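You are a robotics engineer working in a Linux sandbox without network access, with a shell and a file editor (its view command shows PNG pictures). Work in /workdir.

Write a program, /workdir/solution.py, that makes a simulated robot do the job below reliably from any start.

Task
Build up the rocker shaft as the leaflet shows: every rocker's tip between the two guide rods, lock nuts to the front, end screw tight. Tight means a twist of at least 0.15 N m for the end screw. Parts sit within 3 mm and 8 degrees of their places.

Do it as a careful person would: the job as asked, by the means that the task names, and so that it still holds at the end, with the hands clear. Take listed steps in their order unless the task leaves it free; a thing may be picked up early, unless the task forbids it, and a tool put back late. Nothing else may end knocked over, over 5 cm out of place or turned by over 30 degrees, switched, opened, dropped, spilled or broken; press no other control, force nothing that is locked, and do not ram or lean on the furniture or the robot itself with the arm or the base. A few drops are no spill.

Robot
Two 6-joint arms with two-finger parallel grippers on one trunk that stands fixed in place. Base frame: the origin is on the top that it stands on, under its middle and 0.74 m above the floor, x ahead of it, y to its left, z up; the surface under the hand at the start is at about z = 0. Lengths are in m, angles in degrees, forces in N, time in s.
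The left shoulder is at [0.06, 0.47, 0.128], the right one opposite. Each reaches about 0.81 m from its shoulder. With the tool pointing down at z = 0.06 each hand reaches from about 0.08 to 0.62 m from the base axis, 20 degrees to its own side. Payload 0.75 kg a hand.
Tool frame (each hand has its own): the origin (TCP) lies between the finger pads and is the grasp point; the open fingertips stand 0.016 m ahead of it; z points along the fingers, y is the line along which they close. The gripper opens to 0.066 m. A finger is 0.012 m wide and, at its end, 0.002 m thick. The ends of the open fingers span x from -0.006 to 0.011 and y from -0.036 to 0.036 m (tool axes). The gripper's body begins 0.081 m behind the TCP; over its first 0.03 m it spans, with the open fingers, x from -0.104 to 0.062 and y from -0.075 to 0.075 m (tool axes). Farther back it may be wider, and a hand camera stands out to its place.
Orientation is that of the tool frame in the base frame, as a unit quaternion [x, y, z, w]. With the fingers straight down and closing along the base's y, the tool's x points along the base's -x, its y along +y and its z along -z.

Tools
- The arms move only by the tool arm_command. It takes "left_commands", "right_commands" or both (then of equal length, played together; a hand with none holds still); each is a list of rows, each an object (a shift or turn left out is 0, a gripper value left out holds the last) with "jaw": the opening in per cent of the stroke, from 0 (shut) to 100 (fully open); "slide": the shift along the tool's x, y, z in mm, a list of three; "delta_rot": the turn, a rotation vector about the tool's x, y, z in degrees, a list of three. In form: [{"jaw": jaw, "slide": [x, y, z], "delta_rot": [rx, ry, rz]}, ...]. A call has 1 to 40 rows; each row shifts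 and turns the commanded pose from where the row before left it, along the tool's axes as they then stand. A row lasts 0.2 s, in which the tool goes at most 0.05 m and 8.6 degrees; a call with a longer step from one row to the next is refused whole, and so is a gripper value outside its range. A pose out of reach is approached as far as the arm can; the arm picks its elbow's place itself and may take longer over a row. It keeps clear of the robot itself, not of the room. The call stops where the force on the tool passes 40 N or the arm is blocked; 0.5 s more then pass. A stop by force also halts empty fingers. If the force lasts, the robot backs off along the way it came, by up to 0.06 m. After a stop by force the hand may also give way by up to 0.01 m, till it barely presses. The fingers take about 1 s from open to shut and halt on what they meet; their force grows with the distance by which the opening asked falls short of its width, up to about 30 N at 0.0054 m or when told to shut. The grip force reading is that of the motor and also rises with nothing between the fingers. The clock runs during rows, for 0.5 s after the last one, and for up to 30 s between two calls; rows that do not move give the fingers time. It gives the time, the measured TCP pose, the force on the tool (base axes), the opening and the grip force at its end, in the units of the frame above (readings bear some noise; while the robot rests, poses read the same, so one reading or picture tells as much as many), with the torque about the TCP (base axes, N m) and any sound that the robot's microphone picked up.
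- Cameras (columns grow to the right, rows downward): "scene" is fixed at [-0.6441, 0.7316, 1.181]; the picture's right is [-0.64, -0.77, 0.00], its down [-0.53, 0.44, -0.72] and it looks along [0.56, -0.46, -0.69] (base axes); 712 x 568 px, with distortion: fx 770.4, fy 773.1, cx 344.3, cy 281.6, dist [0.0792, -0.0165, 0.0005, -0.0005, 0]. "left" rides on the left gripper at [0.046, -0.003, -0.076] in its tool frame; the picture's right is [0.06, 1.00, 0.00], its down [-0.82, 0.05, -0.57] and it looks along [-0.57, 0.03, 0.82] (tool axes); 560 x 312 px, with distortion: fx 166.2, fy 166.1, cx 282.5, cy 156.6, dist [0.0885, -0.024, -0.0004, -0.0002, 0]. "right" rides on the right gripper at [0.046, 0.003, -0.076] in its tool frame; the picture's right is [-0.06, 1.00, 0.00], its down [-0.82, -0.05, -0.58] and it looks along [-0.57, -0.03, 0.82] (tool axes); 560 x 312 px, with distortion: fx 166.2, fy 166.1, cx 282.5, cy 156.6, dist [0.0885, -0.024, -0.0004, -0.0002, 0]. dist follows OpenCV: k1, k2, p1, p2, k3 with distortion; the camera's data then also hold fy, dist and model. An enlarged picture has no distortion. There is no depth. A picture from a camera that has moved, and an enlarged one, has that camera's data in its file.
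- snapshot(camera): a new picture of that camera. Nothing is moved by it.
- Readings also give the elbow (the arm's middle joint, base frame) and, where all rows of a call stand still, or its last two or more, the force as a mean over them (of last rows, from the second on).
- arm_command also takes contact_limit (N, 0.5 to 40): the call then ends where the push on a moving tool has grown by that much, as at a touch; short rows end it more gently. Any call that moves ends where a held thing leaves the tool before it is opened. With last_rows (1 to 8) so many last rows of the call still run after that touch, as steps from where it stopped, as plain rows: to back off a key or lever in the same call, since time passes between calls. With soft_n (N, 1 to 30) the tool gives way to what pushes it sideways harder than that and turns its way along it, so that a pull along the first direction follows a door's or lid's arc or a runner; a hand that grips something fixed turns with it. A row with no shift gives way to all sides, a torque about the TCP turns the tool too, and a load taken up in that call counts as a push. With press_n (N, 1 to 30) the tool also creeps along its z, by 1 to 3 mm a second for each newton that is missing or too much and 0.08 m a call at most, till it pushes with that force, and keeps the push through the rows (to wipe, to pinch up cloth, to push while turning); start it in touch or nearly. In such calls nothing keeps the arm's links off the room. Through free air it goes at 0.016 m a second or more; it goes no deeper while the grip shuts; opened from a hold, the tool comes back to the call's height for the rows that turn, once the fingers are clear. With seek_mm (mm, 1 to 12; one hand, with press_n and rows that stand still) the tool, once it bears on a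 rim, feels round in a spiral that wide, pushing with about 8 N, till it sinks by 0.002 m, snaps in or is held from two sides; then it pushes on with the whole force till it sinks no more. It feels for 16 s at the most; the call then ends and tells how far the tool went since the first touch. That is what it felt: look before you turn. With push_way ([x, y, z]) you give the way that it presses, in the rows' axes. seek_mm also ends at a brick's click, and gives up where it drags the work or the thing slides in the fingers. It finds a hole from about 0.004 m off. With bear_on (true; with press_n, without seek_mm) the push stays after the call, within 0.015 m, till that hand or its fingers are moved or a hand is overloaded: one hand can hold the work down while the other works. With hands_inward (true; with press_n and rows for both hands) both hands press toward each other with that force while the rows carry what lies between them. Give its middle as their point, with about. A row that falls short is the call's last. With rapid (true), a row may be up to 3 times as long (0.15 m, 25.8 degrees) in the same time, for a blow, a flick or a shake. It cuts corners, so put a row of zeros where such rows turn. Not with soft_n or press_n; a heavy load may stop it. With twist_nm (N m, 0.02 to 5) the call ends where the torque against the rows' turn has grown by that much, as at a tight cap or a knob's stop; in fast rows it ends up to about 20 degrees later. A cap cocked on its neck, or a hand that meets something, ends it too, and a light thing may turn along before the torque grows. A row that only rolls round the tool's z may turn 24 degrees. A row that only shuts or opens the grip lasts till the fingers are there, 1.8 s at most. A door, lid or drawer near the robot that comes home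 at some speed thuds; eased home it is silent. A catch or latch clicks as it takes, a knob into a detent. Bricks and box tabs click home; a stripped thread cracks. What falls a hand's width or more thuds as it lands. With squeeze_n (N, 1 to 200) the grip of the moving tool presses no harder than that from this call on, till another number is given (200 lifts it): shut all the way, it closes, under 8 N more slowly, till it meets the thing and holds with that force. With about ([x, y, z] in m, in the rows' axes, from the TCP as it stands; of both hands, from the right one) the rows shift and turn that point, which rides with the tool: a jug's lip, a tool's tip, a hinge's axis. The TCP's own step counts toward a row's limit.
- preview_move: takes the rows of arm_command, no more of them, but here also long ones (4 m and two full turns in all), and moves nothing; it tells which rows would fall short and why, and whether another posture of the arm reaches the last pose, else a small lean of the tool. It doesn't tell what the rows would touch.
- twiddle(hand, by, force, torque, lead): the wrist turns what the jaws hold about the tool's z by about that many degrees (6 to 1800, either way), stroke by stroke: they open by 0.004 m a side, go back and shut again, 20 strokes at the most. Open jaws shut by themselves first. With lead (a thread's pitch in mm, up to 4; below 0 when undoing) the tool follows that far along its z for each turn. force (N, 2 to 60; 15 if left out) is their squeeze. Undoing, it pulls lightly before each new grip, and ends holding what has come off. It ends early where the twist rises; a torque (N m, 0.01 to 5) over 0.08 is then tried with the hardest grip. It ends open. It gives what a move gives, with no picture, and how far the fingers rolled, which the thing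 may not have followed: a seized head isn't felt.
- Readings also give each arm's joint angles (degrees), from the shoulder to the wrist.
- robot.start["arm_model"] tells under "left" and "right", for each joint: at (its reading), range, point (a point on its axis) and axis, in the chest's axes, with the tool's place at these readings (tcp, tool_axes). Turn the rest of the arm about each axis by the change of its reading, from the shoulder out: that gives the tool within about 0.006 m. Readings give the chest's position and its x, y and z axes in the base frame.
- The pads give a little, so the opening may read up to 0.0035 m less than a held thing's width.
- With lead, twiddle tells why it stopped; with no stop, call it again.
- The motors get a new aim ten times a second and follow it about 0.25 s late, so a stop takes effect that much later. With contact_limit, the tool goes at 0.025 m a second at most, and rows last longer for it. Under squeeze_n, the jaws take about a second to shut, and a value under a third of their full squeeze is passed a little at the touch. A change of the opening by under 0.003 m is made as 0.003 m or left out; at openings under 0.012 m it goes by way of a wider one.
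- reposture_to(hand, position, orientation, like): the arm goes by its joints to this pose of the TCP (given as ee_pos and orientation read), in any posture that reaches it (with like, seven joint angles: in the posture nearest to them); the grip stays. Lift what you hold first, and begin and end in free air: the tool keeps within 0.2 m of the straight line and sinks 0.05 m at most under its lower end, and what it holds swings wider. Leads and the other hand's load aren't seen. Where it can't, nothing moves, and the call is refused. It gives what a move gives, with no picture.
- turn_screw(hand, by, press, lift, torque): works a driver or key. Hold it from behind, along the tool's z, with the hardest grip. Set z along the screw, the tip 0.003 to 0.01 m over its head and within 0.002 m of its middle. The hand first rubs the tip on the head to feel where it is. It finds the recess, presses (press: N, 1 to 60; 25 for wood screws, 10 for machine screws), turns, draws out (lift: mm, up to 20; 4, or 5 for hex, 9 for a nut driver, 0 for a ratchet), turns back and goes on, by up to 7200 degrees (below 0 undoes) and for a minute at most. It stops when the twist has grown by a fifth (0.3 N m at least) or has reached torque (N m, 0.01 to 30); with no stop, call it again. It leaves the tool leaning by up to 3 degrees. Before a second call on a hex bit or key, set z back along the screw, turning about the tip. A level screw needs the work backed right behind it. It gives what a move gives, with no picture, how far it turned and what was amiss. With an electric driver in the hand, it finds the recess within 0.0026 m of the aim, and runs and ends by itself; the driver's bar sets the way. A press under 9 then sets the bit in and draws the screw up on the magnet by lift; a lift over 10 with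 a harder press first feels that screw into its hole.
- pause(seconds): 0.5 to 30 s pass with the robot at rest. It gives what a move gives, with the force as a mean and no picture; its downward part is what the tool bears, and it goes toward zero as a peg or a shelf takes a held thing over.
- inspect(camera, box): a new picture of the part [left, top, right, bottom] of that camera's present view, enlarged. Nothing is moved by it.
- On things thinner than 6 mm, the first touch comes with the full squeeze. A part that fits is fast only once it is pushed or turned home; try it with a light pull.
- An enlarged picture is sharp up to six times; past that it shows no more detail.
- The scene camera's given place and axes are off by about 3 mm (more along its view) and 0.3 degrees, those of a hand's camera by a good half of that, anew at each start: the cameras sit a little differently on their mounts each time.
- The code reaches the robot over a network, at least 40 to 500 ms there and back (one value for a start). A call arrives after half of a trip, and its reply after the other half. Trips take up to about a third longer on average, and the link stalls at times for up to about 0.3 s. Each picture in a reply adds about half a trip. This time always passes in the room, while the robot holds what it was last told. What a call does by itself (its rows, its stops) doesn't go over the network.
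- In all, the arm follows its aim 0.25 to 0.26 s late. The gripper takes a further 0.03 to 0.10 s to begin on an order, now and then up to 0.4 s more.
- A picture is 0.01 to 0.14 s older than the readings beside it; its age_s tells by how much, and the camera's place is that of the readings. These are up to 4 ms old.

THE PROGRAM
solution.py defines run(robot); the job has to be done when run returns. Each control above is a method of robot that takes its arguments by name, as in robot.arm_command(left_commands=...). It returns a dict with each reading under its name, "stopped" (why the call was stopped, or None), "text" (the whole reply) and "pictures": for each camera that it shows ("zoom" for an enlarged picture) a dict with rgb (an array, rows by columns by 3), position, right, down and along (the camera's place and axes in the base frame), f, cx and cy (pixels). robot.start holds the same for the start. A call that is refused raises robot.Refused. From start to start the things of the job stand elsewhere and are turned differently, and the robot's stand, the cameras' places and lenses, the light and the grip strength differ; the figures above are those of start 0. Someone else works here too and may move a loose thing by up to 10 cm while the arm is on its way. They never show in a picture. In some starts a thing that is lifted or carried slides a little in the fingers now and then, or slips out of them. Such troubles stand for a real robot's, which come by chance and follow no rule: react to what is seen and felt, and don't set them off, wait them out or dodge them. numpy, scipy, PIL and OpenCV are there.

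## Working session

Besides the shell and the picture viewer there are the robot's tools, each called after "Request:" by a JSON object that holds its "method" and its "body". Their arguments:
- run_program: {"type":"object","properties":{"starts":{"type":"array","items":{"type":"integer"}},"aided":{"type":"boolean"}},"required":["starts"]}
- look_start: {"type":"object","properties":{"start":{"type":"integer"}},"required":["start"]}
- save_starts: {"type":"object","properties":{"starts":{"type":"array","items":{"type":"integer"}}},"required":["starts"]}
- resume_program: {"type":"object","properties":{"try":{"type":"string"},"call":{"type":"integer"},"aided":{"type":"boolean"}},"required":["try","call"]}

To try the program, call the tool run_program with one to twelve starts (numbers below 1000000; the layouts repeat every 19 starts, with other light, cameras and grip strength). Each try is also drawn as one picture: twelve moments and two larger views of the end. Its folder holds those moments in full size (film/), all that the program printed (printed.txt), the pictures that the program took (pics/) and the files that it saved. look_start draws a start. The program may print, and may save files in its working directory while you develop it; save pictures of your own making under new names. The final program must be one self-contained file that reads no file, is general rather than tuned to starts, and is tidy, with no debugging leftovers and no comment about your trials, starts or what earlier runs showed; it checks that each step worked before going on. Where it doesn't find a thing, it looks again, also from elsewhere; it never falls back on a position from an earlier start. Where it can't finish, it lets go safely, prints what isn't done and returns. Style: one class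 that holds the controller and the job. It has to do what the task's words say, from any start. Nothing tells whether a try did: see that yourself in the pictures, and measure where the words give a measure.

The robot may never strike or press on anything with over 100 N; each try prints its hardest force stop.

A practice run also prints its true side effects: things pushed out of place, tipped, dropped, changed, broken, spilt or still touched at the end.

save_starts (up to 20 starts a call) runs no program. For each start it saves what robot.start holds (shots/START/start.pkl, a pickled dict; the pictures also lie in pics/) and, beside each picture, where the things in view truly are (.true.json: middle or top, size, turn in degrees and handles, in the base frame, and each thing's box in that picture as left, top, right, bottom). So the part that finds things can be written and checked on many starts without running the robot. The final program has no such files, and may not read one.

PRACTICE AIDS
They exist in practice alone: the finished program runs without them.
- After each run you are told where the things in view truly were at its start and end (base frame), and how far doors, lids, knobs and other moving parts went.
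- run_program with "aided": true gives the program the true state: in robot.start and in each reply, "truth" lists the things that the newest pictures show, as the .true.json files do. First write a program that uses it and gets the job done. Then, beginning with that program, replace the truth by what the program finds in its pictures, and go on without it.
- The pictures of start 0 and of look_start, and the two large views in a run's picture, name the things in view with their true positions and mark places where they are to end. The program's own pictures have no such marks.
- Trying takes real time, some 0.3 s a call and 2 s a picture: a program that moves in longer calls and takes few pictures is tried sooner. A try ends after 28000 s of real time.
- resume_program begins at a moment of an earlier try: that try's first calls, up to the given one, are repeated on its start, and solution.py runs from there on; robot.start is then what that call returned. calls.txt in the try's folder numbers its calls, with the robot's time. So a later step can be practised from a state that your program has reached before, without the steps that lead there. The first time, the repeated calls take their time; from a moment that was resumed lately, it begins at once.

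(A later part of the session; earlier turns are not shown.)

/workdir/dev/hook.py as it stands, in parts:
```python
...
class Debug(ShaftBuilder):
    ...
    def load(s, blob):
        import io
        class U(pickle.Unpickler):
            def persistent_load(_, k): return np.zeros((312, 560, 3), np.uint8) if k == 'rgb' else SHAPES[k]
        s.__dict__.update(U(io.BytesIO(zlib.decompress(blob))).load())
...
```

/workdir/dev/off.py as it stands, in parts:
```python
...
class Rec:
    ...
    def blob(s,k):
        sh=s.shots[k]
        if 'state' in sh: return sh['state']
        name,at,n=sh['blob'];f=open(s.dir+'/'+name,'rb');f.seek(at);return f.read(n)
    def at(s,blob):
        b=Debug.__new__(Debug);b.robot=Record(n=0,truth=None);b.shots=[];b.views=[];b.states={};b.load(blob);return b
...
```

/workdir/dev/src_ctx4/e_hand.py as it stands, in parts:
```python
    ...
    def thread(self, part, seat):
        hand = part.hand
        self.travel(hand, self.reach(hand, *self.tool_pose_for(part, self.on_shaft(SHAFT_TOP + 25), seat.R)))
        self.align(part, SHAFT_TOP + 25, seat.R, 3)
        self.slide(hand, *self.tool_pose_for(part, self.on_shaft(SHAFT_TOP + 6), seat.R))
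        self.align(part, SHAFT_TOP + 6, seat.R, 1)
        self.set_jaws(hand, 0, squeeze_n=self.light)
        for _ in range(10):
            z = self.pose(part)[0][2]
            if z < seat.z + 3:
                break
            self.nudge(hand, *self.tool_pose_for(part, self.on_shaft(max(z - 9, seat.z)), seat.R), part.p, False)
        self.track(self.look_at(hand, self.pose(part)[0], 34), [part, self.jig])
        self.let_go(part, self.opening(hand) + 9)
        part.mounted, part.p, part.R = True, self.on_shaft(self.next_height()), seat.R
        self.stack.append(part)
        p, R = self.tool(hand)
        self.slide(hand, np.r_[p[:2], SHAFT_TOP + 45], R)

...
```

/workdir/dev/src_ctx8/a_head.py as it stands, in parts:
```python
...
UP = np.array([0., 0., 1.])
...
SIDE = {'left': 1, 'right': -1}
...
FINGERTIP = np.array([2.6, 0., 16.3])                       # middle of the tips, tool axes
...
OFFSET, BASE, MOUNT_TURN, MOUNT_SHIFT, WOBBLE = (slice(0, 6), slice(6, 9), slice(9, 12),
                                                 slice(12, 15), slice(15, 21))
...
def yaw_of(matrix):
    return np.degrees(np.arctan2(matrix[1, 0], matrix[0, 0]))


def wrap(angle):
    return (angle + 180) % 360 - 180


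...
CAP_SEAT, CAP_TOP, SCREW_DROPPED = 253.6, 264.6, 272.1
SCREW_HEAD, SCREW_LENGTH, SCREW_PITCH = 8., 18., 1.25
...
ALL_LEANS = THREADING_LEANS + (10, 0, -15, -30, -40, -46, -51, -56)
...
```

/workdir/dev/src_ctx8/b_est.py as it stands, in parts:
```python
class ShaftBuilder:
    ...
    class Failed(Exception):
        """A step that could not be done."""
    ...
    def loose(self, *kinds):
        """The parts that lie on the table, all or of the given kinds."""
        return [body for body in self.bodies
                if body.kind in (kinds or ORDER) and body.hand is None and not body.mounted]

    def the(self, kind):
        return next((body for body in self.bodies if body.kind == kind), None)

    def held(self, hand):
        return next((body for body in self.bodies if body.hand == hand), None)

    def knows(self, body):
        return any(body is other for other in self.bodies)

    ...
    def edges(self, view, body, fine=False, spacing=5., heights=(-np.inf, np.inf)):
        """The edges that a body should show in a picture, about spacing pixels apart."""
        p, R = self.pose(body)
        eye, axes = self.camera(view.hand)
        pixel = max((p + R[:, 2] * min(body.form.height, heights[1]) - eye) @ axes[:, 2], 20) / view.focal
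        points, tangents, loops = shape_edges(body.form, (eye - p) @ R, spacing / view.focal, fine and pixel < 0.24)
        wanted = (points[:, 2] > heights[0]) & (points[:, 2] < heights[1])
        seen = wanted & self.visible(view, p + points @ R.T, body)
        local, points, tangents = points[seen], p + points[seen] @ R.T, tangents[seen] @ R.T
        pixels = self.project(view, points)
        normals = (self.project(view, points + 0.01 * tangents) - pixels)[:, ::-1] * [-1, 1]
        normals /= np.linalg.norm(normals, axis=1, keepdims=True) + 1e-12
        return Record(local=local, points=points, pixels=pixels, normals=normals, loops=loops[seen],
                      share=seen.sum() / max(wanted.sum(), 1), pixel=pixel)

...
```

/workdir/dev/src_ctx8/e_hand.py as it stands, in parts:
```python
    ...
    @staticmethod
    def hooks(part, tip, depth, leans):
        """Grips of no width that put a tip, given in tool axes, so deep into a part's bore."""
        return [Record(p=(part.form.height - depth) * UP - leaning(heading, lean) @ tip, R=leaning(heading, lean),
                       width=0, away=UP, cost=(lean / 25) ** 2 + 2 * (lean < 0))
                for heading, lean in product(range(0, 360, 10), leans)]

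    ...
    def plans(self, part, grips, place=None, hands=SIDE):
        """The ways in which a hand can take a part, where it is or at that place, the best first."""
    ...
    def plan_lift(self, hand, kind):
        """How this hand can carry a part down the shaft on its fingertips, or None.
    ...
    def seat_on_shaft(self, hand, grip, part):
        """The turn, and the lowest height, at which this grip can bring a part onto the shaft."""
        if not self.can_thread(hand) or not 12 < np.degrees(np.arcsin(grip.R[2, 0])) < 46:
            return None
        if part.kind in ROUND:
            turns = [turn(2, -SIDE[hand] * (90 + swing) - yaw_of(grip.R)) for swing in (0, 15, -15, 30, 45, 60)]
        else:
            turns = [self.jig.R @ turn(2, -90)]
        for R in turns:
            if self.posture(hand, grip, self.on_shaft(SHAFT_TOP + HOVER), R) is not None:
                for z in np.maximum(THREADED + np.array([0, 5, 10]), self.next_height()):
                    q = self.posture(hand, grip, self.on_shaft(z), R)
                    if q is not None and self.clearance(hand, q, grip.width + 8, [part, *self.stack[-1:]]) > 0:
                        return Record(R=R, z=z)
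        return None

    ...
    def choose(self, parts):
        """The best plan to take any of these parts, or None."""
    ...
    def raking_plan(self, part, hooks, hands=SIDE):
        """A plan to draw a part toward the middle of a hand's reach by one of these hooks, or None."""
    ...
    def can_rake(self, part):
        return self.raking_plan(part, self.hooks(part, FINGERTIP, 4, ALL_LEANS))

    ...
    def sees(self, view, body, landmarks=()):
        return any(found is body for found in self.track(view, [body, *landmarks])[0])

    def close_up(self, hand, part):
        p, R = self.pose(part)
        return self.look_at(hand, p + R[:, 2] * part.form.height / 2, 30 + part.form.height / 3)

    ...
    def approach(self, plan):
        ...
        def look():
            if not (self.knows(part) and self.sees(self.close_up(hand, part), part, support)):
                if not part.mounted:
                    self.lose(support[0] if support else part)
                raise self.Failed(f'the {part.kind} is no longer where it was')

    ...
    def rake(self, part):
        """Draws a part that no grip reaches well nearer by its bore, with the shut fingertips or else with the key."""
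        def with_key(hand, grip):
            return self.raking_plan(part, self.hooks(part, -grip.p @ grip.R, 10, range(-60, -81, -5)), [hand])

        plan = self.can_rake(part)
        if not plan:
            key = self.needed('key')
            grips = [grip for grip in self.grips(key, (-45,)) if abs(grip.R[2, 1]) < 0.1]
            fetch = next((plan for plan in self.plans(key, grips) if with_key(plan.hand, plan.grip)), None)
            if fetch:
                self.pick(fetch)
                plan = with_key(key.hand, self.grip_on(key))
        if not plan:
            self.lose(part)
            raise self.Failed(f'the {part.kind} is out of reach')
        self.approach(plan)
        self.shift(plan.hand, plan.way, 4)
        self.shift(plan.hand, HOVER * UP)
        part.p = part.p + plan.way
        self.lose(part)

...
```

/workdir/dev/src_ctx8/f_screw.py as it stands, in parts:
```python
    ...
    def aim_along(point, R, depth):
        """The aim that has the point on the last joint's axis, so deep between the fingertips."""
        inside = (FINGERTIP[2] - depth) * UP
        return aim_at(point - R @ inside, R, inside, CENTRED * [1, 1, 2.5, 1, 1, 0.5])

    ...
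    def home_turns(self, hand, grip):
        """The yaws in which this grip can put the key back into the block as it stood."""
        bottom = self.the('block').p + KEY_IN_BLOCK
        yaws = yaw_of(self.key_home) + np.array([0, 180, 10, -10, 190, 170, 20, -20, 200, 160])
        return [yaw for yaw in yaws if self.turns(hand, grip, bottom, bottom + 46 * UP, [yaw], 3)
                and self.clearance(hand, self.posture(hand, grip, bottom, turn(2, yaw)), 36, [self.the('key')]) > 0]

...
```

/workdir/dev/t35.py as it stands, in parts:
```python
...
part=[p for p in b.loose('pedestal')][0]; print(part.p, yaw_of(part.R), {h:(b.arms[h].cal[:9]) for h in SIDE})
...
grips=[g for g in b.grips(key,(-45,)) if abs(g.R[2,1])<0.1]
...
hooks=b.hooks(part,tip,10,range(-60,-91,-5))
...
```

```bash
cd /workdir/dev; cat src/f_screw.py src/g_job.py; cat hook.py; cat mk.sh; cat e15.py
```

```text
    # The end screw and its key.

    def insert(self, thing, seat, R, depth):
        """Lowers the held screw or key so deep into the hole in the seat's top.

        Both are dark, so their ends are measured from higher up, where they stand clear. The
        last millimetre is felt: the end rests lightly on the rim and is nudged till it sinks.
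        """
        hand, end = thing.hand, min(solid.low[2] for solid in thing.form.solids) * UP
        landmarks = [seat] + [part for part in self.stack[-3:] if part is not seat]

        def mouth():
            return seat.p + seat.form.height * UP

        def tip():
            p, axes = self.pose(thing)
            return p + axes @ end

        def aim(height, aside=0.):
            return self.aim_for(thing, mouth() + height * UP + aside - end, R, end, CENTRED)

        self.take_turn(hand)
        self.travel(hand, self.reach_aim(hand, aim(16)))
        if seat.kind == 'block' and not self.sees(self.look_at(hand, mouth(), 70), seat):
            self.lose(seat)
            raise self.Failed('the block is no longer where it was')
        for _ in range(4):
            self.see_held(thing, landmarks)
            self.track(self.look_at(hand, mouth() + 8 * UP, 20), [thing] + landmarks)
            self.nudge(hand, aim(7))
            self.settle(hand, aim(3), 1.3, 4)
            self.track(self.look_at(hand, mouth(), 20), landmarks)
            self.nudge(hand, aim(-1.5), False)
            aside = np.zeros(3)
            for count in range(10):
                if tip()[2] < mouth()[2] - 3.2:
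                    break
                if count == 2:
                    self.track(self.look_at(hand, mouth(), 20), landmarks)
                    self.touches(thing, tip(), seat, mouth()[2] - 0.3)
                aside = np.clip(0.5 * aside + 0.3 * (mouth() - tip()) * [1, 1, 0], -2.5, 2.5)
                self.nudge(hand, aim(-4, aside), False)
            self.see_held(thing, landmarks)
            if tip()[2] < mouth()[2] - 2.5 and np.linalg.norm((tip() - mouth())[:2]) < 3:
                break
            self.shift(hand, (mouth()[2] + 16 - tip()[2]) * UP, 4)
        else:
            raise self.Failed(f'the {thing.kind} did not go into its hole')
        if depth > 7:
            self.set_jaws(hand, 0, squeeze_n=LIGHT_GRIP)
        with suppress(self.Failed):                         # it may drop home by itself
            for height in np.linspace(-4, -depth, int(depth / 8) + 2)[1:]:
                self.nudge(hand, aim(height), False)

    def turns(self, hand, grip, low, high, yaws=range(-180, 180, 3), spare=1.5):
        """Those of the yaws in which this grip can lower a thing from high to low, the best first."""
        options = []
        for yaw in yaws:
            postures = [self.posture(hand, grip, p, turn(2, yaw), spare) for p in (low, high)]
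            if all(q is not None for q in postures):
                options.append((self.strain(postures[1]), yaw))
        return [yaw for _, yaw in sorted(options)]

    def handiest(self, thing, leans, turns):
        """The plan to take a thing up that leaves the hand a good choice of turns where it has to go."""
        plans = [plan for lean in leans for plan in islice(self.plans(thing, self.grips(thing, [lean])), 3)]
        choices = [(min(len(turns(plan.hand, plan.grip)), 16), plan) for plan in plans]
        return self.first(plan for count, plan in sorted(choices, key=lambda choice: choice[1].cost - choice[0]) if count)

    def set_screw(self):
        """Takes the screw from the block and stands it in the shaft's end."""
        low, high = self.on_shaft(SCREW_DROPPED), self.on_shaft(CAP_TOP + SCREW_LENGTH + 16)
        if not any(map(self.held, SIDE)):
            screw = self.needed('screw')
            self.pick(self.handiest(screw, (22, 28, 34, 40), lambda hand, grip: self.turns(hand, grip, low, high)))
        screw = self.the('screw')
        hand = screw.hand
        self.insert(screw, self.stack[-1], turn(2, self.first(self.turns(hand, self.grip_on(screw), low, high))), 10)
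        self.let_go(screw, 26)
        screw.mounted, screw.p, screw.R = True, low, np.eye(3)
        self.shift(hand, 12 * UP - 20 * self.tool(hand)[1][:, 2])

    def needed(self, kind):
        return self.search(f'the {kind}', lambda: self.the(kind))

    def first(self, options):
        for option in options:
            return option
        raise self.Failed('no grip reaches both places')

    def upright(self, point, depth):
        """The free hand that stands most upright over a point, and its axes, with the point so deep between the tips."""
        options = []
        for hand, lean, swing in product(SIDE, range(0, 34, 2), range(-60, 45, 10)):
            R = leaning(SIDE[hand] * (90 + swing), -lean)
            postures = [self.reach(hand, point + rise * UP - R[:, 2] * (FINGERTIP[2] - depth), R, 1.5) for rise in (-6, 30)]
            if all(q is not None for q in postures) and not self.held(hand):
                options.append((lean ** 2 / 60 + self.strain(postures[0]), hand, R @ turn(2, SIDE[hand] * postures[0][5])))
        return self.first(sorted(options, key=lambda option: option[0]))[1:]

    @staticmethod
    def aim_along(point, R, depth):
        """The aim that has the point on the last joint's axis, so deep between the fingertips."""
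        inside = (FINGERTIP[2] - depth) * UP
        return aim_at(point - R @ inside, R, inside, CENTRED * [1, 1, 2.5, 1, 1, 0.5])

    def over_screw(self, screw):
        """Brings the hand that will twirl the screw over it; gives that hand and its axes."""
        hand, R = self.upright(screw.p + SCREW_HEAD * UP, 4)
        R = R @ turn(2, -STROKE_ANGLE / 2)
        self.take_turn(hand)
        self.travel(hand, self.reach_aim(hand, self.aim_along(screw.p + (SCREW_HEAD + 16) * UP, R, 4)), 28)
        self.gauge_screw(screw, hand)
        return hand, R

    def gauge_screw(self, screw, hand):
        """Measures how high the screw stands, and turns its model to the corners of its socket."""
        screw.p = self.on_shaft(screw.p[2])
        self.doubt(screw, [0.2, 0.2, 1.5, 0.1, 0.1, 0.1])
        if not self.sees(self.look_at(hand, screw.p, 26), screw, self.stack[-3:]):
            raise self.Failed('the screw is not in the shaft')
        view = self.look_at(hand, screw.p + SCREW_HEAD * UP, 10)
        self.track(view, [screw, self.stack[-1]])
        rings = [level(circle(radius, corners=96), SCREW_HEAD - 0.4) + screw.p for radius in np.linspace(2.7, 3.5, 6)]
        shades = sample(view.smooth, self.project(view, np.array(rings))).sum((0, 2))
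        screw.R = turn(2, -np.degrees(np.angle(-np.fft.fft(shades)[6])) / 6)

    def twirl(self, screw, hand, R, angles):
        """Turns the screw's head between the fingertips by each angle, and then looks at it."""
        aim = self.aim_along(screw.p + SCREW_HEAD * UP, R, 4)
        self.slide(hand, aim, 5)
        self.settle(hand, aim, 1)
        for angle in angles:
            self.set_jaws(hand, 0, squeeze_n=10)
            whole = self.opening(hand) > 8 and self.roll(hand, angle)
            self.set_jaws(hand, 21)
            if not whole:
                break
            screw.p = screw.p - angle / 360 * SCREW_PITCH * UP
            self.roll(hand, -angle)
        self.set_jaws(hand, 28)
        self.shift(hand, 16 * UP, 5)
        self.glide(hand, [self.reach_aim(hand, self.aim_along(screw.p + (SCREW_HEAD + 16) * UP, R, 4), -0.8)])
        self.gauge_screw(screw, hand)

    def run_screw_down(self):
        """Turns the screw in with the fingers till its head is nearly on the cap."""
        screw = self.the('screw')
        hand, R = self.over_screw(screw)
        for _ in range(8):
            before = screw.p[2]
            strokes = min(int((before - CAP_TOP - 1.2) / SCREW_PITCH * 360 / STROKE_ANGLE), 4)
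            if strokes < 1:
                return
            self.twirl(screw, hand, R, [STROKE_ANGLE] * strokes)
            if before - 0.2 * strokes < screw.p[2] < CAP_TOP + 3:
                return
        raise self.Failed('the screw does not run down')

    def key_turns(self, hand, grip, **options):
        top = self.the('screw').p + SCREW_HEAD * UP
        return self.turns(hand, grip, top - 5 * UP, top + 16 * UP, **options)

    def line_up_socket(self, hand, grip):
        """Backs the screw off till its socket stands so that this grip can bring the key into it."""
        screw = self.the('screw')
        for _ in range(8):
            yaws = np.array(self.key_turns(hand, grip))
            middle = np.degrees(np.angle(np.exp(1j * np.radians(yaws)).sum()))
            if abs(wrap(6 * (yaw_of(screw.R) - middle))) / 6 < 1.5 * len(yaws) - 8:
                return
            twirling, R = self.over_screw(screw)
            self.twirl(screw, twirling, R, [(yaw_of(screw.R) - middle) % 60 - 60])

    def set_key(self):
        """Takes the key from the block and stands it in the screw's socket."""
        screw = self.the('screw')
        if not any(map(self.held, SIDE)):
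            key = self.needed('key')
            plan = self.handiest(key, (-35, -40, -45), self.key_turns)
            self.line_up_socket(plan.hand, plan.grip)
            self.pick(plan)
        key = self.the('key')
        hand, grip = key.hand, self.grip_on(key)
        if not self.key_turns(hand, grip, yaws=yaw_of(screw.R) + np.arange(0, 360, 60), spare=0.5):
            self.line_up_socket(hand, grip)
        yaw = self.first(self.key_turns(hand, grip, yaws=yaw_of(screw.R) + np.arange(0, 360, 60), spare=0.5))
        self.insert(key, screw, turn(2, yaw), 6)
        self.let_go(key, 36)
        key.mounted = True
        self.shift(hand, 25 * UP - 20 * self.tool(hand)[1][:, 2], 6)

    def find_standing_key(self, key, hand):
        """Measures the key where it stands in the screw."""
        view, yaw, scores = self.close_up(hand, key), yaw_of(key.R), {}
        key.p = self.on_shaft(key.p[2])
        for more in range(-36, 37, 6):
            key.R = turn(2, yaw + more)
            edges = self.edges(view, key)
            scores[more] = self.match(view, edges, 6 / edges.pixel)[0]
        key.R = turn(2, yaw + max(scores, key=scores.get))
        self.doubt(key, [0.4, 0.4, 1.5, 2.5, 2.5, 6])
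        if not self.sees(view, key, self.stack[-2:]):
            raise self.Failed('the key is not in the screw')

    def across(self, key, hand, R, height):
        """The aim with the fingers on both sides of the key's handle and the most room to turn it."""
        y = np.cross(R[:, 2], key.R[:, 0])
        aims = [self.aim_along(key.p + key.R @ HANDLE + height * UP, np.c_[np.cross(side, R[:, 2]), side, R[:, 2]], 7)
                for side in (y / np.linalg.norm(y), -y / np.linalg.norm(y))]
        postures = [self.reach_aim(hand, aim, -0.8) for aim in aims]
        return self.first(aim for _, aim in sorted(((-SIDE[hand] * q[5], aim) for q, aim in zip(postures, aims)
                                                    if q is not None), key=lambda option: option[0]))

    def twist(self, hand):
        """The torque against a clockwise turn of the last joint, with that joint's friction."""
        return -np.dot(self.reply[hand + '_torque'], self.read_pose(hand)[1][:, 2])

    def tighten(self):
        """Turns the key by its handle, which lies loosely between the fingers, till the twist has risen."""
        key = self.the('key')
        hand, R = self.upright(key.p + key.R @ HANDLE, 7)
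        self.take_turn(hand)
        for _ in range(6):
            self.travel(hand, self.reach_aim(hand, self.across(key, hand, R, 30), -0.8), 44)
            self.find_standing_key(key, hand)
            self.travel(hand, self.reach_aim(hand, self.across(key, hand, R, 25), -0.8))
            aim = self.across(key, hand, R, 0)
            self.slide(hand, aim, 5)
            self.settle(hand, aim, 1)
            self.set_jaws(hand, 22, squeeze_n=200)
            start = self.joints(hand)[5]
            while SIDE[hand] * self.joints(hand)[5] > -155 and self.roll(hand, 12) and self.twist(hand) < TIGHT:
                pass
            tight = self.twist(hand) >= TIGHT
            key.R = turn(2, -max(abs(self.joints(hand)[5] - start) - 20, 0)) @ key.R
            self.set_jaws(hand, 44)
            self.shift(hand, 30 * UP)
            self.find_standing_key(key, hand)
            if tight:
                return
        raise self.Failed('the screw did not come tight')

    def home_turns(self, hand, grip):
        """The yaws in which this grip can put the key back into the block as it stood."""
        bottom = self.the('block').p + KEY_IN_BLOCK
        yaws = yaw_of(self.key_home) + np.array([0, 180, 10, -10, 190, 170, 20, -20, 200, 160])
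        return [yaw for yaw in yaws if self.turns(hand, grip, bottom, bottom + 46 * UP, [yaw], 3)
                and self.clearance(hand, self.posture(hand, grip, bottom, turn(2, yaw)), 36, [self.the('key')]) > 0]

    def put_key_back(self):
        key = self.the('key')
        block = self.needed('block')
        if not key.hand:
            self.pick(self.first(plan for plan in self.plans(key, self.grips(key, range(0, -56, -5)))
                                 if len(self.home_turns(plan.hand, plan.grip)) > 2))
        hand = key.hand
        self.insert(key, block, turn(2, self.first(self.home_turns(hand, self.grip_on(key)))), 30)
        self.let_go(key, 36)
        key.p, key.R = block.p + KEY_IN_BLOCK, turn(2, yaw_of(key.R))
        self.doubt(key, [1, 1, 1, 2, 2, 5])
        self.shift(hand, -HOVER * self.tool(hand)[1][:, 2], 6)
        if not self.sees(self.close_up(hand, key), key, [block]):
            raise self.Failed('the key is not in the block')

    # The job.

    def get_bearings(self):
        """Finds the furnishings and the jig, with each hand in turn, and then the parts."""
        self.find_leaflet()
        for hand in SIDE:
            self.take_turn(hand)
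            self.find_jig(hand)
        with suppress(self.Failed):                         # a hidden part may show later on
            self.search('a part', lambda: not self.missing())

    def recover(self):
        """After a mishap: notes what has left the fingers and lifts what they still hold clear."""
        for hand in SIDE:
            thing = self.held(hand)
            if thing is None:
                continue
            self.set_jaws(hand, 0, squeeze_n=200)
            if self.opening(hand) < 3:
                self.lose(thing)
                continue
            self.doubt(thing, IN_HAND)
            p = self.pose(thing)[0]
            if np.linalg.norm((p - self.jig.p)[:2]) < 15 and p[2] < SHAFT_TOP + HOVER:
                self.shift(hand, (SHAFT_TOP + HOVER - p[2]) * UP, 5)

    def persist(self, step, *arguments):
        """Does a step of the job, setting out anew after a mishap."""
        for tries_left in range(ATTEMPTS)[::-1]:
            try:
                return step(*arguments)
            except (self.Failed, self.robot.Refused) as mishap:
                with suppress(self.Failed, self.robot.Refused):
                    self.recover()
                if not tries_left:
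                    raise
                print('Trying again:', mishap)

    def clear_hands(self):
        """Sets down what a hand still holds and takes both hands away from the work."""
        for hand in SIDE:
            thing = self.held(hand)
            if thing:
                self.put_key_back() if thing.kind == 'key' else self.put_down(thing)
            self.park(hand)

    def build(self):
        steps = [('finding the jig and the parts', self.get_bearings)]
        for number, kind in enumerate(ORDER, 1):
            steps += [(f'part {number} ({kind})', self.mount, kind), (f'the check of part {number}', self.check_seat)]
        steps += [('the end screw', self.set_screw), ('running the screw down', self.run_screw_down),
                  ('setting the key', self.set_key), ('tightening', self.tighten),
                  ('putting the key back', self.put_key_back)]
        try:
            while steps:
                self.persist(*steps[0][1:])
                steps.pop(0)
            print('The rocker shaft is built up and its end screw is tight.')
        except (self.Failed, self.robot.Refused) as mishap:
            print(f'Stopped: {mishap}. Not done: {", ".join(name for name, *_ in steps)}.')
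        try:
            self.persist(self.clear_hands)
        except (self.Failed, self.robot.Refused) as mishap:
            print(f'The hands are not clear: {mishap}.')


def run(robot):
    ShaftBuilder(robot).build()


# ---- debug build only ----
import pickle, sys, time, traceback, zlib, base64
np.set_printoptions(suppress=True, linewidth=220, precision=2)


class Counter:
    def __init__(s, robot):
        s._robot = robot; s.start = robot.start; s.Refused = robot.Refused; s.n = 0; s.truth = robot.start.get('truth'); s.calls = []; s.moves = []; s.zooms = 0
    def __getattr__(s, name):
        def call(**kw):
            r = getattr(s._robot, name)(**kw); s.n += 1; s.zooms += name == 'inspect'
            s.calls.append((s.n, name, kw, {k: v for k, v in r.items() if k not in ('pictures', 'truth')}))
            if r.get('truth'): s.truth = r['truth']
            extra = [l for l in r['text'].split('\n') if l.strip() and not l.startswith(('left_', 'right_', 'chest', 'time_s', 'left joints', 'right joints'))]
            if name not in ('inspect', 'snapshot') and (r.get('stopped') or extra) and s.loud: print(f'   [{s.n} {name}]', r.get('stopped') or '', ' | '.join(extra)[:400])
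            return r
        return call
    loud = True


class Debug(ShaftBuilder):
    def __init__(s, robot):
        super().__init__(Counter(robot)); s.shots = []; s.views = []; s.states = {}
    def log(s, *a):
        print(f"[{s.robot.n} t={s.reply['time_s']:.0f} v{len(s.views)}]", *a)
    def dump(s):
        d = {k: v for k, v in s.__dict__.items() if k not in ('robot', 'shots', 'views', 'states')}
        d['reply'] = {k: v for k, v in s.reply.items() if k not in ('pictures', 'truth')}
        class P(pickle.Pickler):
            def persistent_id(_, o):
                for k, f in SHAPES.items():
                    if o is f: return k
                if isinstance(o, np.ndarray) and o.ndim == 3 and o.dtype == np.uint8: return 'rgb'
        import io; f = io.BytesIO(); P(f).dump(d); return zlib.compress(f.getvalue())
    def load(s, blob):
        import io
        class U(pickle.Unpickler):
            def persistent_load(_, k): return np.zeros((312, 560, 3), np.uint8) if k == 'rgb' else SHAPES[k]
        s.__dict__.update(U(io.BytesIO(zlib.decompress(blob))).load())
    def mark(s, tag=''):
        s.states[s.robot.n] = s.dump(); s.log('MARK', tag)
    def new_view(s, hand, picture):
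        f = sys._getframe(1); names = []
        while f and len(names) < 2:
            if f.f_code.co_name not in ('photograph', 'look_at', 'new_view'): names.append(f.f_code.co_name)
            f = f.f_back
        blob = s.dump(); name = 'states%d.bin' % (len(s.shots) // 100)
        with open(name, 'ab') as f: at = f.tell(); f.write(blob)
        s.shots.append(dict(n=s.robot.n, hand=hand, blob=(name, at, len(blob)), where='<'.join(names), truth=s.robot.truth,
                            picture={**picture, 'rgb': None}, zoom=s.robot.zooms - 1))
        v = super().new_view(hand, picture); s.views.append(None); return v
    def stat(s, hand):
        r = s.reply; return f"F={r[hand + '_ft_force']} T={r[hand + '_torque']} w={r[hand + '_gripper_width'] * 1000:.1f} g={r[hand + '_gripper_force']}"
    def err(s, hand, aim): return s.pose_error(hand, aim) / aim.weights
    def settle(s, hand, aim, *a, **k):
        n, e0 = s.robot.n, s.err(hand, aim); super().settle(hand, aim, *a, **k)
        if s.verbose and s.robot.n > n: s.log(' settle', e0, '->', s.err(hand, aim), s.robot.n - n, 'moves')
    def slide(s, hand, aim, *a, **k):
        super().slide(hand, aim, *a, **k)
        if s.verbose: s.log(' slide', aim.p, 'err', s.err(hand, aim), s.stat(hand))
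    def set_jaws(s, hand, opening, **k):
        super().set_jaws(hand, opening, **k)
        if s.verbose: s.log(' jaws', opening, s.stat(hand))
    def track(s, view, bodies=None):
        found, gone = super().track(view, bodies)
        if s.verbose and bodies:
            for x in bodies:
                if x.kind != 'jig' and not (x.mounted and x.state is s.jig.state):
                    p, R = s.pose(x)
                    s.log(' track', x.kind, 'GONE' if any(x is g for g in gone) else 'ok' if any(x is g for g in found) else 'unseen', 'p', p, 'axis', np.degrees(R[:2, 2]), 'yaw %.1f' % yaw_of(R), 'agree %.2f' % s.agreement(view, x), 'inhand' * (x.hand is not None), x.p if x.hand else '', 'jig', s.jig.p[:2])
        return found, gone
    def approach(s, plan):
        part = plan.part
        s.log('PICK' if plan.grip.width else 'RAKE %s' % plan.way, part.kind, part.p[:2], 'yaw %.0f' % yaw_of(part.R), plan.hand, 'cost %.1f' % plan.cost, plan.opening, 'lean %.0f head %.0f' % (np.degrees(np.arcsin(plan.grip.R[2, 0])), yaw_of(plan.grip.R)), plan.q)
        return super().approach(plan)
    def persist(s, step, *a):
        s.mark(step.__name__ + ' ' + ' '.join(map(str, a))); return super().persist(step, *a)
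    def recover(s):
        s.log('MISHAP', sys.exc_info()[1], [f.name for f in traceback.extract_tb(sys.exc_info()[2])][1:]); return super().recover()
    def lose(s, body):
        s.log('LOSE', body.kind, s.pose(body)[0]); return super().lose(body)
    def keep(s, body, *a):
        s.log('NEW', body.kind, body.p[:2], round(yaw_of(body.R))); return super().keep(body, *a)
    def reach_under(s, lift):
        s.log('LIFT', lift); return super().reach_under(lift)
    def match(s, *a, **k):
        r = super().match(*a, **k); s.score = r[0]; return r
    def roll(s, hand, angle):
        ok = super().roll(hand, angle)
        if abs(angle) == 12: s.log(' roll J6 %.1f twist %.2f w %.1f' % (s.joints(hand)[5], s.twist(hand), s.opening(hand)))
        return ok
    def gauge_screw(s, screw, hand):
        super().gauge_screw(screw, hand); s.log('GAUGE z %.2f yaw %.1f' % (screw.p[2], yaw_of(screw.R) % 60), s.true('end screw'))
    def put_down(s, part):
        s.log('PUT DOWN'); return super().put_down(part)
    def glide(s, hand, way, *a, **k):
        q0 = s.joints(hand); ok = super().glide(hand, way, *a, **k); q = s.joints(hand)
        s.robot.moves.append((hand, s.arms[hand].command, q, way[-1], (way[-2] if len(way) > 1 else q0), ok, any(x.hand == hand for x in s.bodies), sys._getframe(1).f_code.co_name)); return ok
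    def nudge(s, hand, aim, learn=True):
        super().nudge(hand, aim, learn)
        if s.verbose and sys._getframe(1).f_code.co_name != 'settle': s.log(' nudge z %.1f' % (aim.p + aim.R @ aim.point)[2], 'err', s.err(hand, aim), s.stat(hand))
    verbose = True
    def scene(s, name, point, half=60):
        if 'scam' not in s.__dict__: s.scam = {k: v for k, v in (s.robot.start.get('pictures', {}).get('scene') or s.robot.snapshot(camera='scene')['pictures']['scene']).items() if k != 'rgb'}
        c = s.scam; v = np.array([c['right'], c['down'], c['along']]) @ (np.array(point) / 1000 - c['position'])
        u = v[:2] / v[2] * c['f'] + [c['cx'], c['cy']]
        p = s.robot.inspect(camera='scene', box=[int(x) for x in (u[0] - half, u[1] - half * .8, u[0] + half, u[1] + half * .8)])['pictures']['zoom']
        cv2.imwrite(name + '.png', p['rgb'][:, :, ::-1])
    def true(s, *names):
        return [(t['name'][-5:], (np.array(t['centre']) * 1000).tolist(), t['yaw'], t['tilt']) for t in s.robot.truth or [] if t['name'] in names]
    def save(s):
        s.states[s.robot.n] = s.dump()
        pickle.dump(dict(shots=s.shots, states=s.states, calls=s.robot.calls, moves=s.robot.moves, start={k: v for k, v in s.robot.start.items() if k != 'pictures'}), open('rec.pkl', 'wb'))


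def run(robot):
    if 'RESUME' in globals():
        b = Debug.__new__(Debug); b.robot = Counter(robot); b.shots = []; b.views = []; b.states = {}
        b.load(base64.b85decode(RESUME[1])); b.robot.n = RESUME[0]; b.__dict__.pop('verbose', 0)
    else:
        b = Debug(robot)
    try:
        main(b)
    except Exception:
        traceback.print_exc(file=sys.stdout)
    b.save()
    print('\n' * 1500)
#!/bin/bash
# mk.sh EXPERIMENT.py -> debug build ; mk.sh (no arg) -> final build
cd /workdir
if [ -z "$1" ]; then cat dev/src/*.py > solution.py; else cat dev/src/*.py dev/hook.py "$@" > solution.py; fi
python3 -c "import ast;ast.parse(open('solution.py').read())" && echo built


def main(b):
    b.build()
```

```bash
cd /workdir/dev; python3 - <<'EOF'
import re
def sub(path, old, new, count=1):
    s = open(path).read()
    assert s.count(old) >= 1, (path, old)
    if count == 1: assert s.count(old) == 1, (path, old, s.count(old))
    open(path, 'w').write(s.replace(old, new))

sub('src/a_head.py', '''def wrap(angle):''', '''def lean_of(tool_axes):
    return np.degrees(np.arcsin(tool_axes[2, 0]))


def wrap(angle):''')
sub('src/b_est.py', '''        local, points, tangents = points[seen]''', '''        if body.hand and 0 < seen.sum() < 24 and spacing > 3:
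            return self.edges(view, body, fine, spacing / 2, heights)
        local, points, tangents = points[seen]''')
sub('src/e_hand.py', '12 < np.degrees(np.arcsin(grip.R[2, 0])) < 46', '12 < lean_of(grip.R) < 46')
sub('src/e_hand.py', '''            if not (self.knows(part) and self.sees(self.close_up(hand, part), part, support)):''',
 '''            if not (self.knows(part) and (self.sees(self.close_up(hand, part), part, support) or self.held(hand))):''')
sub('src/e_hand.py', '''            return self.raking_plan(part, self.hooks(part, -grip.p @ grip.R, 10, range(-60, -81, -5)), [hand])''',
 '''            hooks = self.hooks(part, (5 * UP - grip.p) @ grip.R, lean_of(grip.R) - np.arange(15, 46, 5))
            return self.raking_plan(part, hooks, [hand])''')
sub('src/e_hand.py', '''            grips = [grip for grip in self.grips(key, (-45,)) if abs(grip.R[2, 1]) < 0.1]
            fetch = next((plan for plan in self.plans(key, grips) if with_key(plan.hand, plan.grip)), None)''',
 '''            grips = [grip for grip in self.grips(key, (-45, -35, -25)) if abs(grip.R[2, 1]) < 0.1]
            fetch = next((plan for plan in self.plans(key, grips)
                          if self.home_turns(plan.hand, plan.grip) and with_key(plan.hand, plan.grip)), None)''')
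sub('src/e_hand.py', '''    def hooks(part, tip, depth, leans):
        """Grips of no width that put a tip, given in tool axes, so deep into a part's bore."""
        return [Record(p=(part.form.height - depth) * UP''', '''    def hooks(part, tip, leans):
        """Grips of no width that put a tip, given in tool axes, into a part's bore."""
        return [Record(p=(part.form.height - 4) * UP''')
sub('src/e_hand.py', 'self.hooks(part, FINGERTIP, 4, ALL_LEANS)', 'self.hooks(part, FINGERTIP, ALL_LEANS)')
sub('src/f_screw.py', '''        aim = self.aim_along(screw.p + SCREW_HEAD * UP, R, 4)
        self.slide''', '''        aim = self.aim_along(screw.p + SCREW_HEAD * UP, R, np.clip(screw.p[2] + SCREW_HEAD - CAP_TOP - 3.5, 5, 8))
        self.slide''')
sub('src/f_screw.py', '''        for _ in range(8):
            before = screw.p[2]''', '''        for _ in range(10):
            before = screw.p[2]''')
sub('src/f_screw.py', '''        raise self.Failed('the screw does not run down')''', '''        if screw.p[2] > CAP_TOP + 4.5:
            raise self.Failed('the screw does not run down')''')
EOF
cat slips.py | head -40; cat t35.py
```

```text
# slips.py RUN : changes of the in-hand pose between looks
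import sys,re,glob,numpy as np
for d in sorted(glob.glob(f'/workdir/runs/{sys.argv[1]}_start*'),key=lambda d:int(d.split('start')[-1])):
    out=[];last=None;n=0
    for l in open(d+'/printed.txt'):
        if 'PICK' in l: last=None;n+=1
        m=re.search(r'^\[(\d+) .*track (\w+) (\w+) p \[(.*?)\] axis \[(.*?)\] yaw (\S+) agree (\S+) inhand \[(.*?)\]',l)
        if m:
            p=np.array(m[8].split(),float)
            if last is not None and np.linalg.norm(p-last)>1.0: out.append(f'{n}:{m[2]}@{m[1]} d={np.round(p-last,1)} ax={m[5]} ag={m[7]}')
            last=p
        if 'left the tool' in l and 'arm_command]' in l: out.append(f'{n}:LEFT '+l.split()[0])
    print(d.split('/')[-1],n,'picks;',' | '.join(out))
from off import *
r=Rec('037_start32')
ks=[k for k,s in enumerate(r.shots) if s['n']<=468]
b=r.at(r.blob(ks[-1])); b.verbose=False
part=[p for p in b.loose('pedestal')][0]; print(part.p, yaw_of(part.R), {h:(b.arms[h].cal[:9]) for h in SIDE})
key=b.the('key'); print(key.p,yaw_of(key.R))
for x in b.bodies: 
    if not x.mounted: print(x.kind,x.p,round(yaw_of(x.R)))
grips=[g for g in b.grips(key,(-45,)) if abs(g.R[2,1])<0.1]
for plan in b.plans(key,grips): print('fetch',plan.hand,plan.cost,plan.q)
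g=grips[0]; tip=-g.p@g.R; print('tip',tip)
hooks=b.hooks(part,tip,10,range(-60,-91,-5))
for h in hooks:
    q=b.posture('left',h,part.p,part.R,-3)
    if q is not None:
        qs=[b.posture('left',h,part.p+z*UP,part.R,-3) for z in (0,20,40)]
        print('lean %.0f head %.0f'%(np.degrees(np.arcsin(h.R[2,0])),yaw_of(part.R@h.R)),q,[None if x is None else round(b.clearance('left',x,0,[part]),1) for x in qs])
print('--- key grips')
for g in b.grips(key,range(-70,61,10)):
    q=b.posture('left',g,key.p,key.R,-12)
    if q is not None:
        qs=[b.posture('left',g,key.p+s,key.R,-12) for s in (0*UP,key.R@g.away*20,key.R@g.away*40,40*UP)]
        print('lean %.0f side %.0f head %.0f'%(np.degrees(np.arcsin(g.R[2,0])),np.degrees(np.arcsin(g.R[2,1])),yaw_of(key.R@g.R)),q,[None if x is None else round(float(b.clearance('left',x,36,[key])),1) for x in qs], qs[2])
```

```bash
cd /workdir/dev
cat > t36.py <<'EOF'
from off import *
import pickle,time
for run,nmax in (('037_start32',468),('037_start37',None)):
    r=Rec(run)
    if nmax is None:
        txt=open(f'/workdir/runs/{run}/printed.txt').read().split('\n')
        nmax=int(next(l for l in txt if 'PICK key' in l).split()[0][1:])
    ks=[k for k,s in enumerate(r.shots) if s['n']<=nmax]
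    cals=pickle.load(open('cals.pkl','rb'))
    for i,c in enumerate([None]+cals):
        b=r.at(r.blob(ks[-1])); b.verbose=False
        if c is not None:
            for h in SIDE: b.arms[h].cal=c[0][h].copy(); b.arms[h].cal[WOBBLE]=0
        b.lifts={h:b.plan_lift(h,'pedestal') for h in SIDE}
        parts=b.loose('pedestal'); part=min(parts,key=lambda p:p.p[0]) if run.endswith('32') else parts[0]
        if i==0: print(run,[(p.p,round(yaw_of(p.R))) for p in parts])
        t=time.time(); ch=b.choose([part]); cr=b.can_rake(part); key=b.the('key')
        def with_key(hand, grip):
            return b.raking_plan(part, b.hooks(part, (5 * UP - grip.p) @ grip.R, lean_of(grip.R) - np.arange(15, 46, 5)), [hand])
        grips = [grip for grip in b.grips(key, (-45, -35, -25)) if abs(grip.R[2, 1]) < 0.1]
        out=[]
        for plan in b.plans(key,grips):
            w=with_key(plan.hand,plan.grip)
            out.append((plan.hand[0],round(lean_of(plan.grip.R)),len(b.home_turns(plan.hand,plan.grip)),w and (round(lean_of(w.grip.R)),round(w.cost))))
        print(i,'choose',ch and round(ch.cost),'rake',bool(cr),out,'%.0fs'%(time.time()-t))
EOF
./mk.sh dev/e15.py; python3 t36.py; python3 slips.py 037 | grep -E "start(19|23|25|32) " | cut -c1-900
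```

```text
built
037_start32 [(array([-85.97,  77.39,  -0.  ]), 118)]
0 choose None rake False [('l', -25, 8, None), ('l', -25, 8, None), ('l', -35, 7, (-80, 17)), ('l', -35, 7, (-80, 17))] 0s
1 choose None rake False [('l', -25, 10, (-70, 15)), ('l', -25, 10, (-70, 15)), ('l', -35, 8, (-70, 16)), ('l', -35, 8, (-70, 16)), ('l', -45, 4, (-80, 18))] 1s
2 choose None rake False [('l', -25, 9, (-70, 15)), ('l', -25, 9, (-70, 15)), ('l', -35, 8, (-75, 17)), ('l', -35, 8, (-75, 17)), ('l', -45, 2, (-80, 18))] 1s
3 choose None rake False [('l', -25, 9, (-70, 16)), ('l', -25, 9, (-70, 16)), ('l', -35, 7, (-80, 17)), ('l', -35, 7, (-80, 17))] 1s
4 choose None rake False [('l', -25, 10, (-65, 15)), ('l', -25, 10, (-65, 15)), ('l', -35, 7, (-70, 16)), ('l', -35, 7, (-70, 16)), ('l', -45, 3, (-80, 18))] 1s
5 choose None rake False [('l', -25, 9, (-70, 15)), ('l', -25, 9, (-70, 15)), ('l', -35, 7, (-75, 16)), ('l', -35, 7, (-75, 16)), ('l', -45, 2, (-80, 18))] 1s
6 choose None rake False [('l', -25, 9, (-70, 16)), ('l', -25, 9, (-70, 16)), ('l', -35, 8, (-75, 17)), ('l', -35, 8, (-75, 17))] 1s
7 choose None rake False [('l', -25, 10, (-65, 15)), ('l', -25, 10, (-65, 15)), ('l', -35, 7, (-70, 16)), ('l', -35, 7, (-70, 16)), ('l', -45, 3, (-80, 18))] 1s
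8 choose None rake False [('l', -25, 8, None), ('l', -25, 8, None), ('l', -35, 7, (-80, 18)), ('l', -35, 7, (-80, 18))] 0s
9 choose None rake False [('l', -25, 10, (-70, 15)), ('l', -25, 10, (-70, 15)), ('l', -35, 8, (-70, 16)), ('l', -35, 8, (-70, 16)), ('l', -45, 4, (-80, 18))] 1s
10 choose None rake False [('l', -25, 9, (-70, 16)), ('l', -25, 9, (-70, 16)), ('l', -35, 8, (-75, 17)), ('l', -35, 8, (-75, 17))] 1s
11 choose None rake False [('l', -25, 9, (-70, 15)), ('l', -25, 9, (-70, 15)), ('l', -35, 8, (-70, 16)), ('l', -35, 8, (-70, 16)), ('l', -45, 2, (-80, 18))] 1s
12 choose None rake False [('l', -25, 9, None), ('l', -25, 9, None), ('l', -35, 7, (-80, 17)), ('l', -35, 7, (-80, 17))] 0s
037_start37 [(array([-21.21, -81.23,  -0.  ]), -81)]
0 choose None rake False [('r', -25, 9, (-50, 9)), ('r', -25, 9, (-50, 9)), ('r', -35, 8, (-55, 10)), ('r', -35, 8, (-55, 10)), ('r', -45, 5, (-60, 11)), ('r', -45, 5, (-60, 11))] 1s
1 choose None rake False [('r', -25, 8, (-55, 10)), ('r', -35, 8, (-55, 10)), ('r', -25, 8, (-55, 10)), ('r', -35, 8, (-55, 10)), ('r', -45, 5, (-60, 11)), ('r', -45, 5, (-60, 11))] 1s
2 choose None rake False [('r', -25, 9, (-50, 10)), ('r', -25, 9, (-50, 10)), ('r', -35, 9, (-55, 10)), ('r', -35, 9, (-55, 10)), ('r', -45, 5, (-60, 11)), ('r', -45, 5, (-60, 11))] 1s
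3 choose None rake True [('r', -25, 8, (-50, 9)), ('r', -25, 8, (-50, 9)), ('r', -35, 8, (-50, 10)), ('r', -35, 8, (-50, 10)), ('r', -45, 5, (-60, 12)), ('r', -45, 5, (-60, 12))] 1s
4 choose None rake False [('r', -25, 8, (-50, 9)), ('r', -35, 8, (-55, 10)), ('r', -25, 8, (-50, 9)), ('r', -35, 8, (-55, 10)), ('r', -45, 5, (-60, 11)), ('r', -45, 5, (-60, 11))] 1s
5 choose None rake False [('r', -25, 9, (-55, 10)), ('r', -25, 9, (-55, 10)), ('r', -35, 8, (-55, 11)), ('r', -35, 8, (-55, 11)), ('r', -45, 5, (-60, 12)), ('r', -45, 5, (-60, 12))] 1s
6 choose None rake False [('r', -25, 9, (-50, 9)), ('r', -25, 9, (-50, 9)), ('r', -35, 8, (-55, 10)), ('r', -35, 8, (-55, 10)), ('r', -45, 5, (-60, 11)), ('r', -45, 5, (-60, 11))] 1s
7 choose None rake True [('r', -25, 8, (-50, 9)), ('r', -35, 8, (-55, 10)), ('r', -25, 8, (-50, 9)), ('r', -35, 8, (-55, 10)), ('r', -45, 5, (-60, 11)), ('r', -45, 5, (-60, 11))] 1s
8 choose None rake True [('r', -25, 9, (-50, 9)), ('r', -25, 9, (-50, 9)), ('r', -35, 8, (-50, 10)), ('r', -35, 8, (-50, 10)), ('r', -45, 5, (-60, 11)), ('r', -45, 5, (-60, 11))] 1s
9 choose None rake False [('r', -25, 8, (-50, 9)), ('r', -35, 8, (-55, 10)), ('r', -25, 8, (-50, 9)), ('r', -35, 8, (-55, 10)), ('r', -45, 4, (-60, 11)), ('r', -45, 4, (-60, 11))] 1s
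10 choose None rake False [('r', -25, 9, (-50, 9)), ('r', -25, 9, (-50, 9)), ('r', -35, 9, (-55, 10)), ('r', -35, 9, (-55, 10)), ('r', -45, 5, (-60, 11)), ('r', -45, 5, (-60, 11))] 1s
11 choose None rake False [('r', -25, 8, (-50, 9)), ('r', -35, 8, (-55, 10)), ('r', -25, 8, (-50, 9)), ('r', -35, 8, (-55, 10)), ('r', -45, 5, (-60, 11)), ('r', -45, 5, (-60, 11))] 1s
12 choose None rake True [('r', -25, 8, (-50, 9)), ('r', -25, 8, (-50, 9)), ('r', -35, 8, (-50, 10)), ('r', -35, 8, (-50, 10)), ('r', -45, 5, (-60, 12)), ('r', -45, 5, (-60, 12))] 1s
037_start19 19 picks; 4:LEFT [168 | 17:LEFT [660 | 17:LEFT [696 | 19:key@898 d=[ 0.9 -0.5  0.2] ax= 0.54 -0.23 ag=0.50 | 19:key@899 d=[ 0.2 -2.4  2.8] ax=2.69 0.68 ag=1.00 | 19:key@918 d=[ 3.3 -1.5  0.6] ax= 1.9  -1.69 ag=0.59 | 19:key@921 d=[-4.  -2.3  2.9] ax=3.26 2.14 ag=1.00
037_start23 22 picks; 2:LEFT [94 | 9:LEFT [339 | 13:LEFT [461 | 20:LEFT [719 | 21:key@841 d=[ 0.5  0.1 -1.4] ax=0.54 0.74 ag=0.94 | 22:key@913 d=[ 5.2  0.4 -3.1] ax=1.19 4.46 ag=0.91 | 22:key@923 d=[ 4.3 -0.   2. ] ax=0.64 0.22 ag=0.68
037_start25 22 picks; 9:LEFT [364 | 15:LEFT [509 | 20:LEFT [703 | 20:LEFT [728 | 21:key@778 d=[-0.   0.3 -1.3] ax=0.6  0.38 ag=0.83 | 22:key@882 d=[-2.3  1.   1.8] ax= 2.09 -0.88 ag=1.00
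037_start32 14 picks; 1:LEFT [54 | 2:LEFT [72
```

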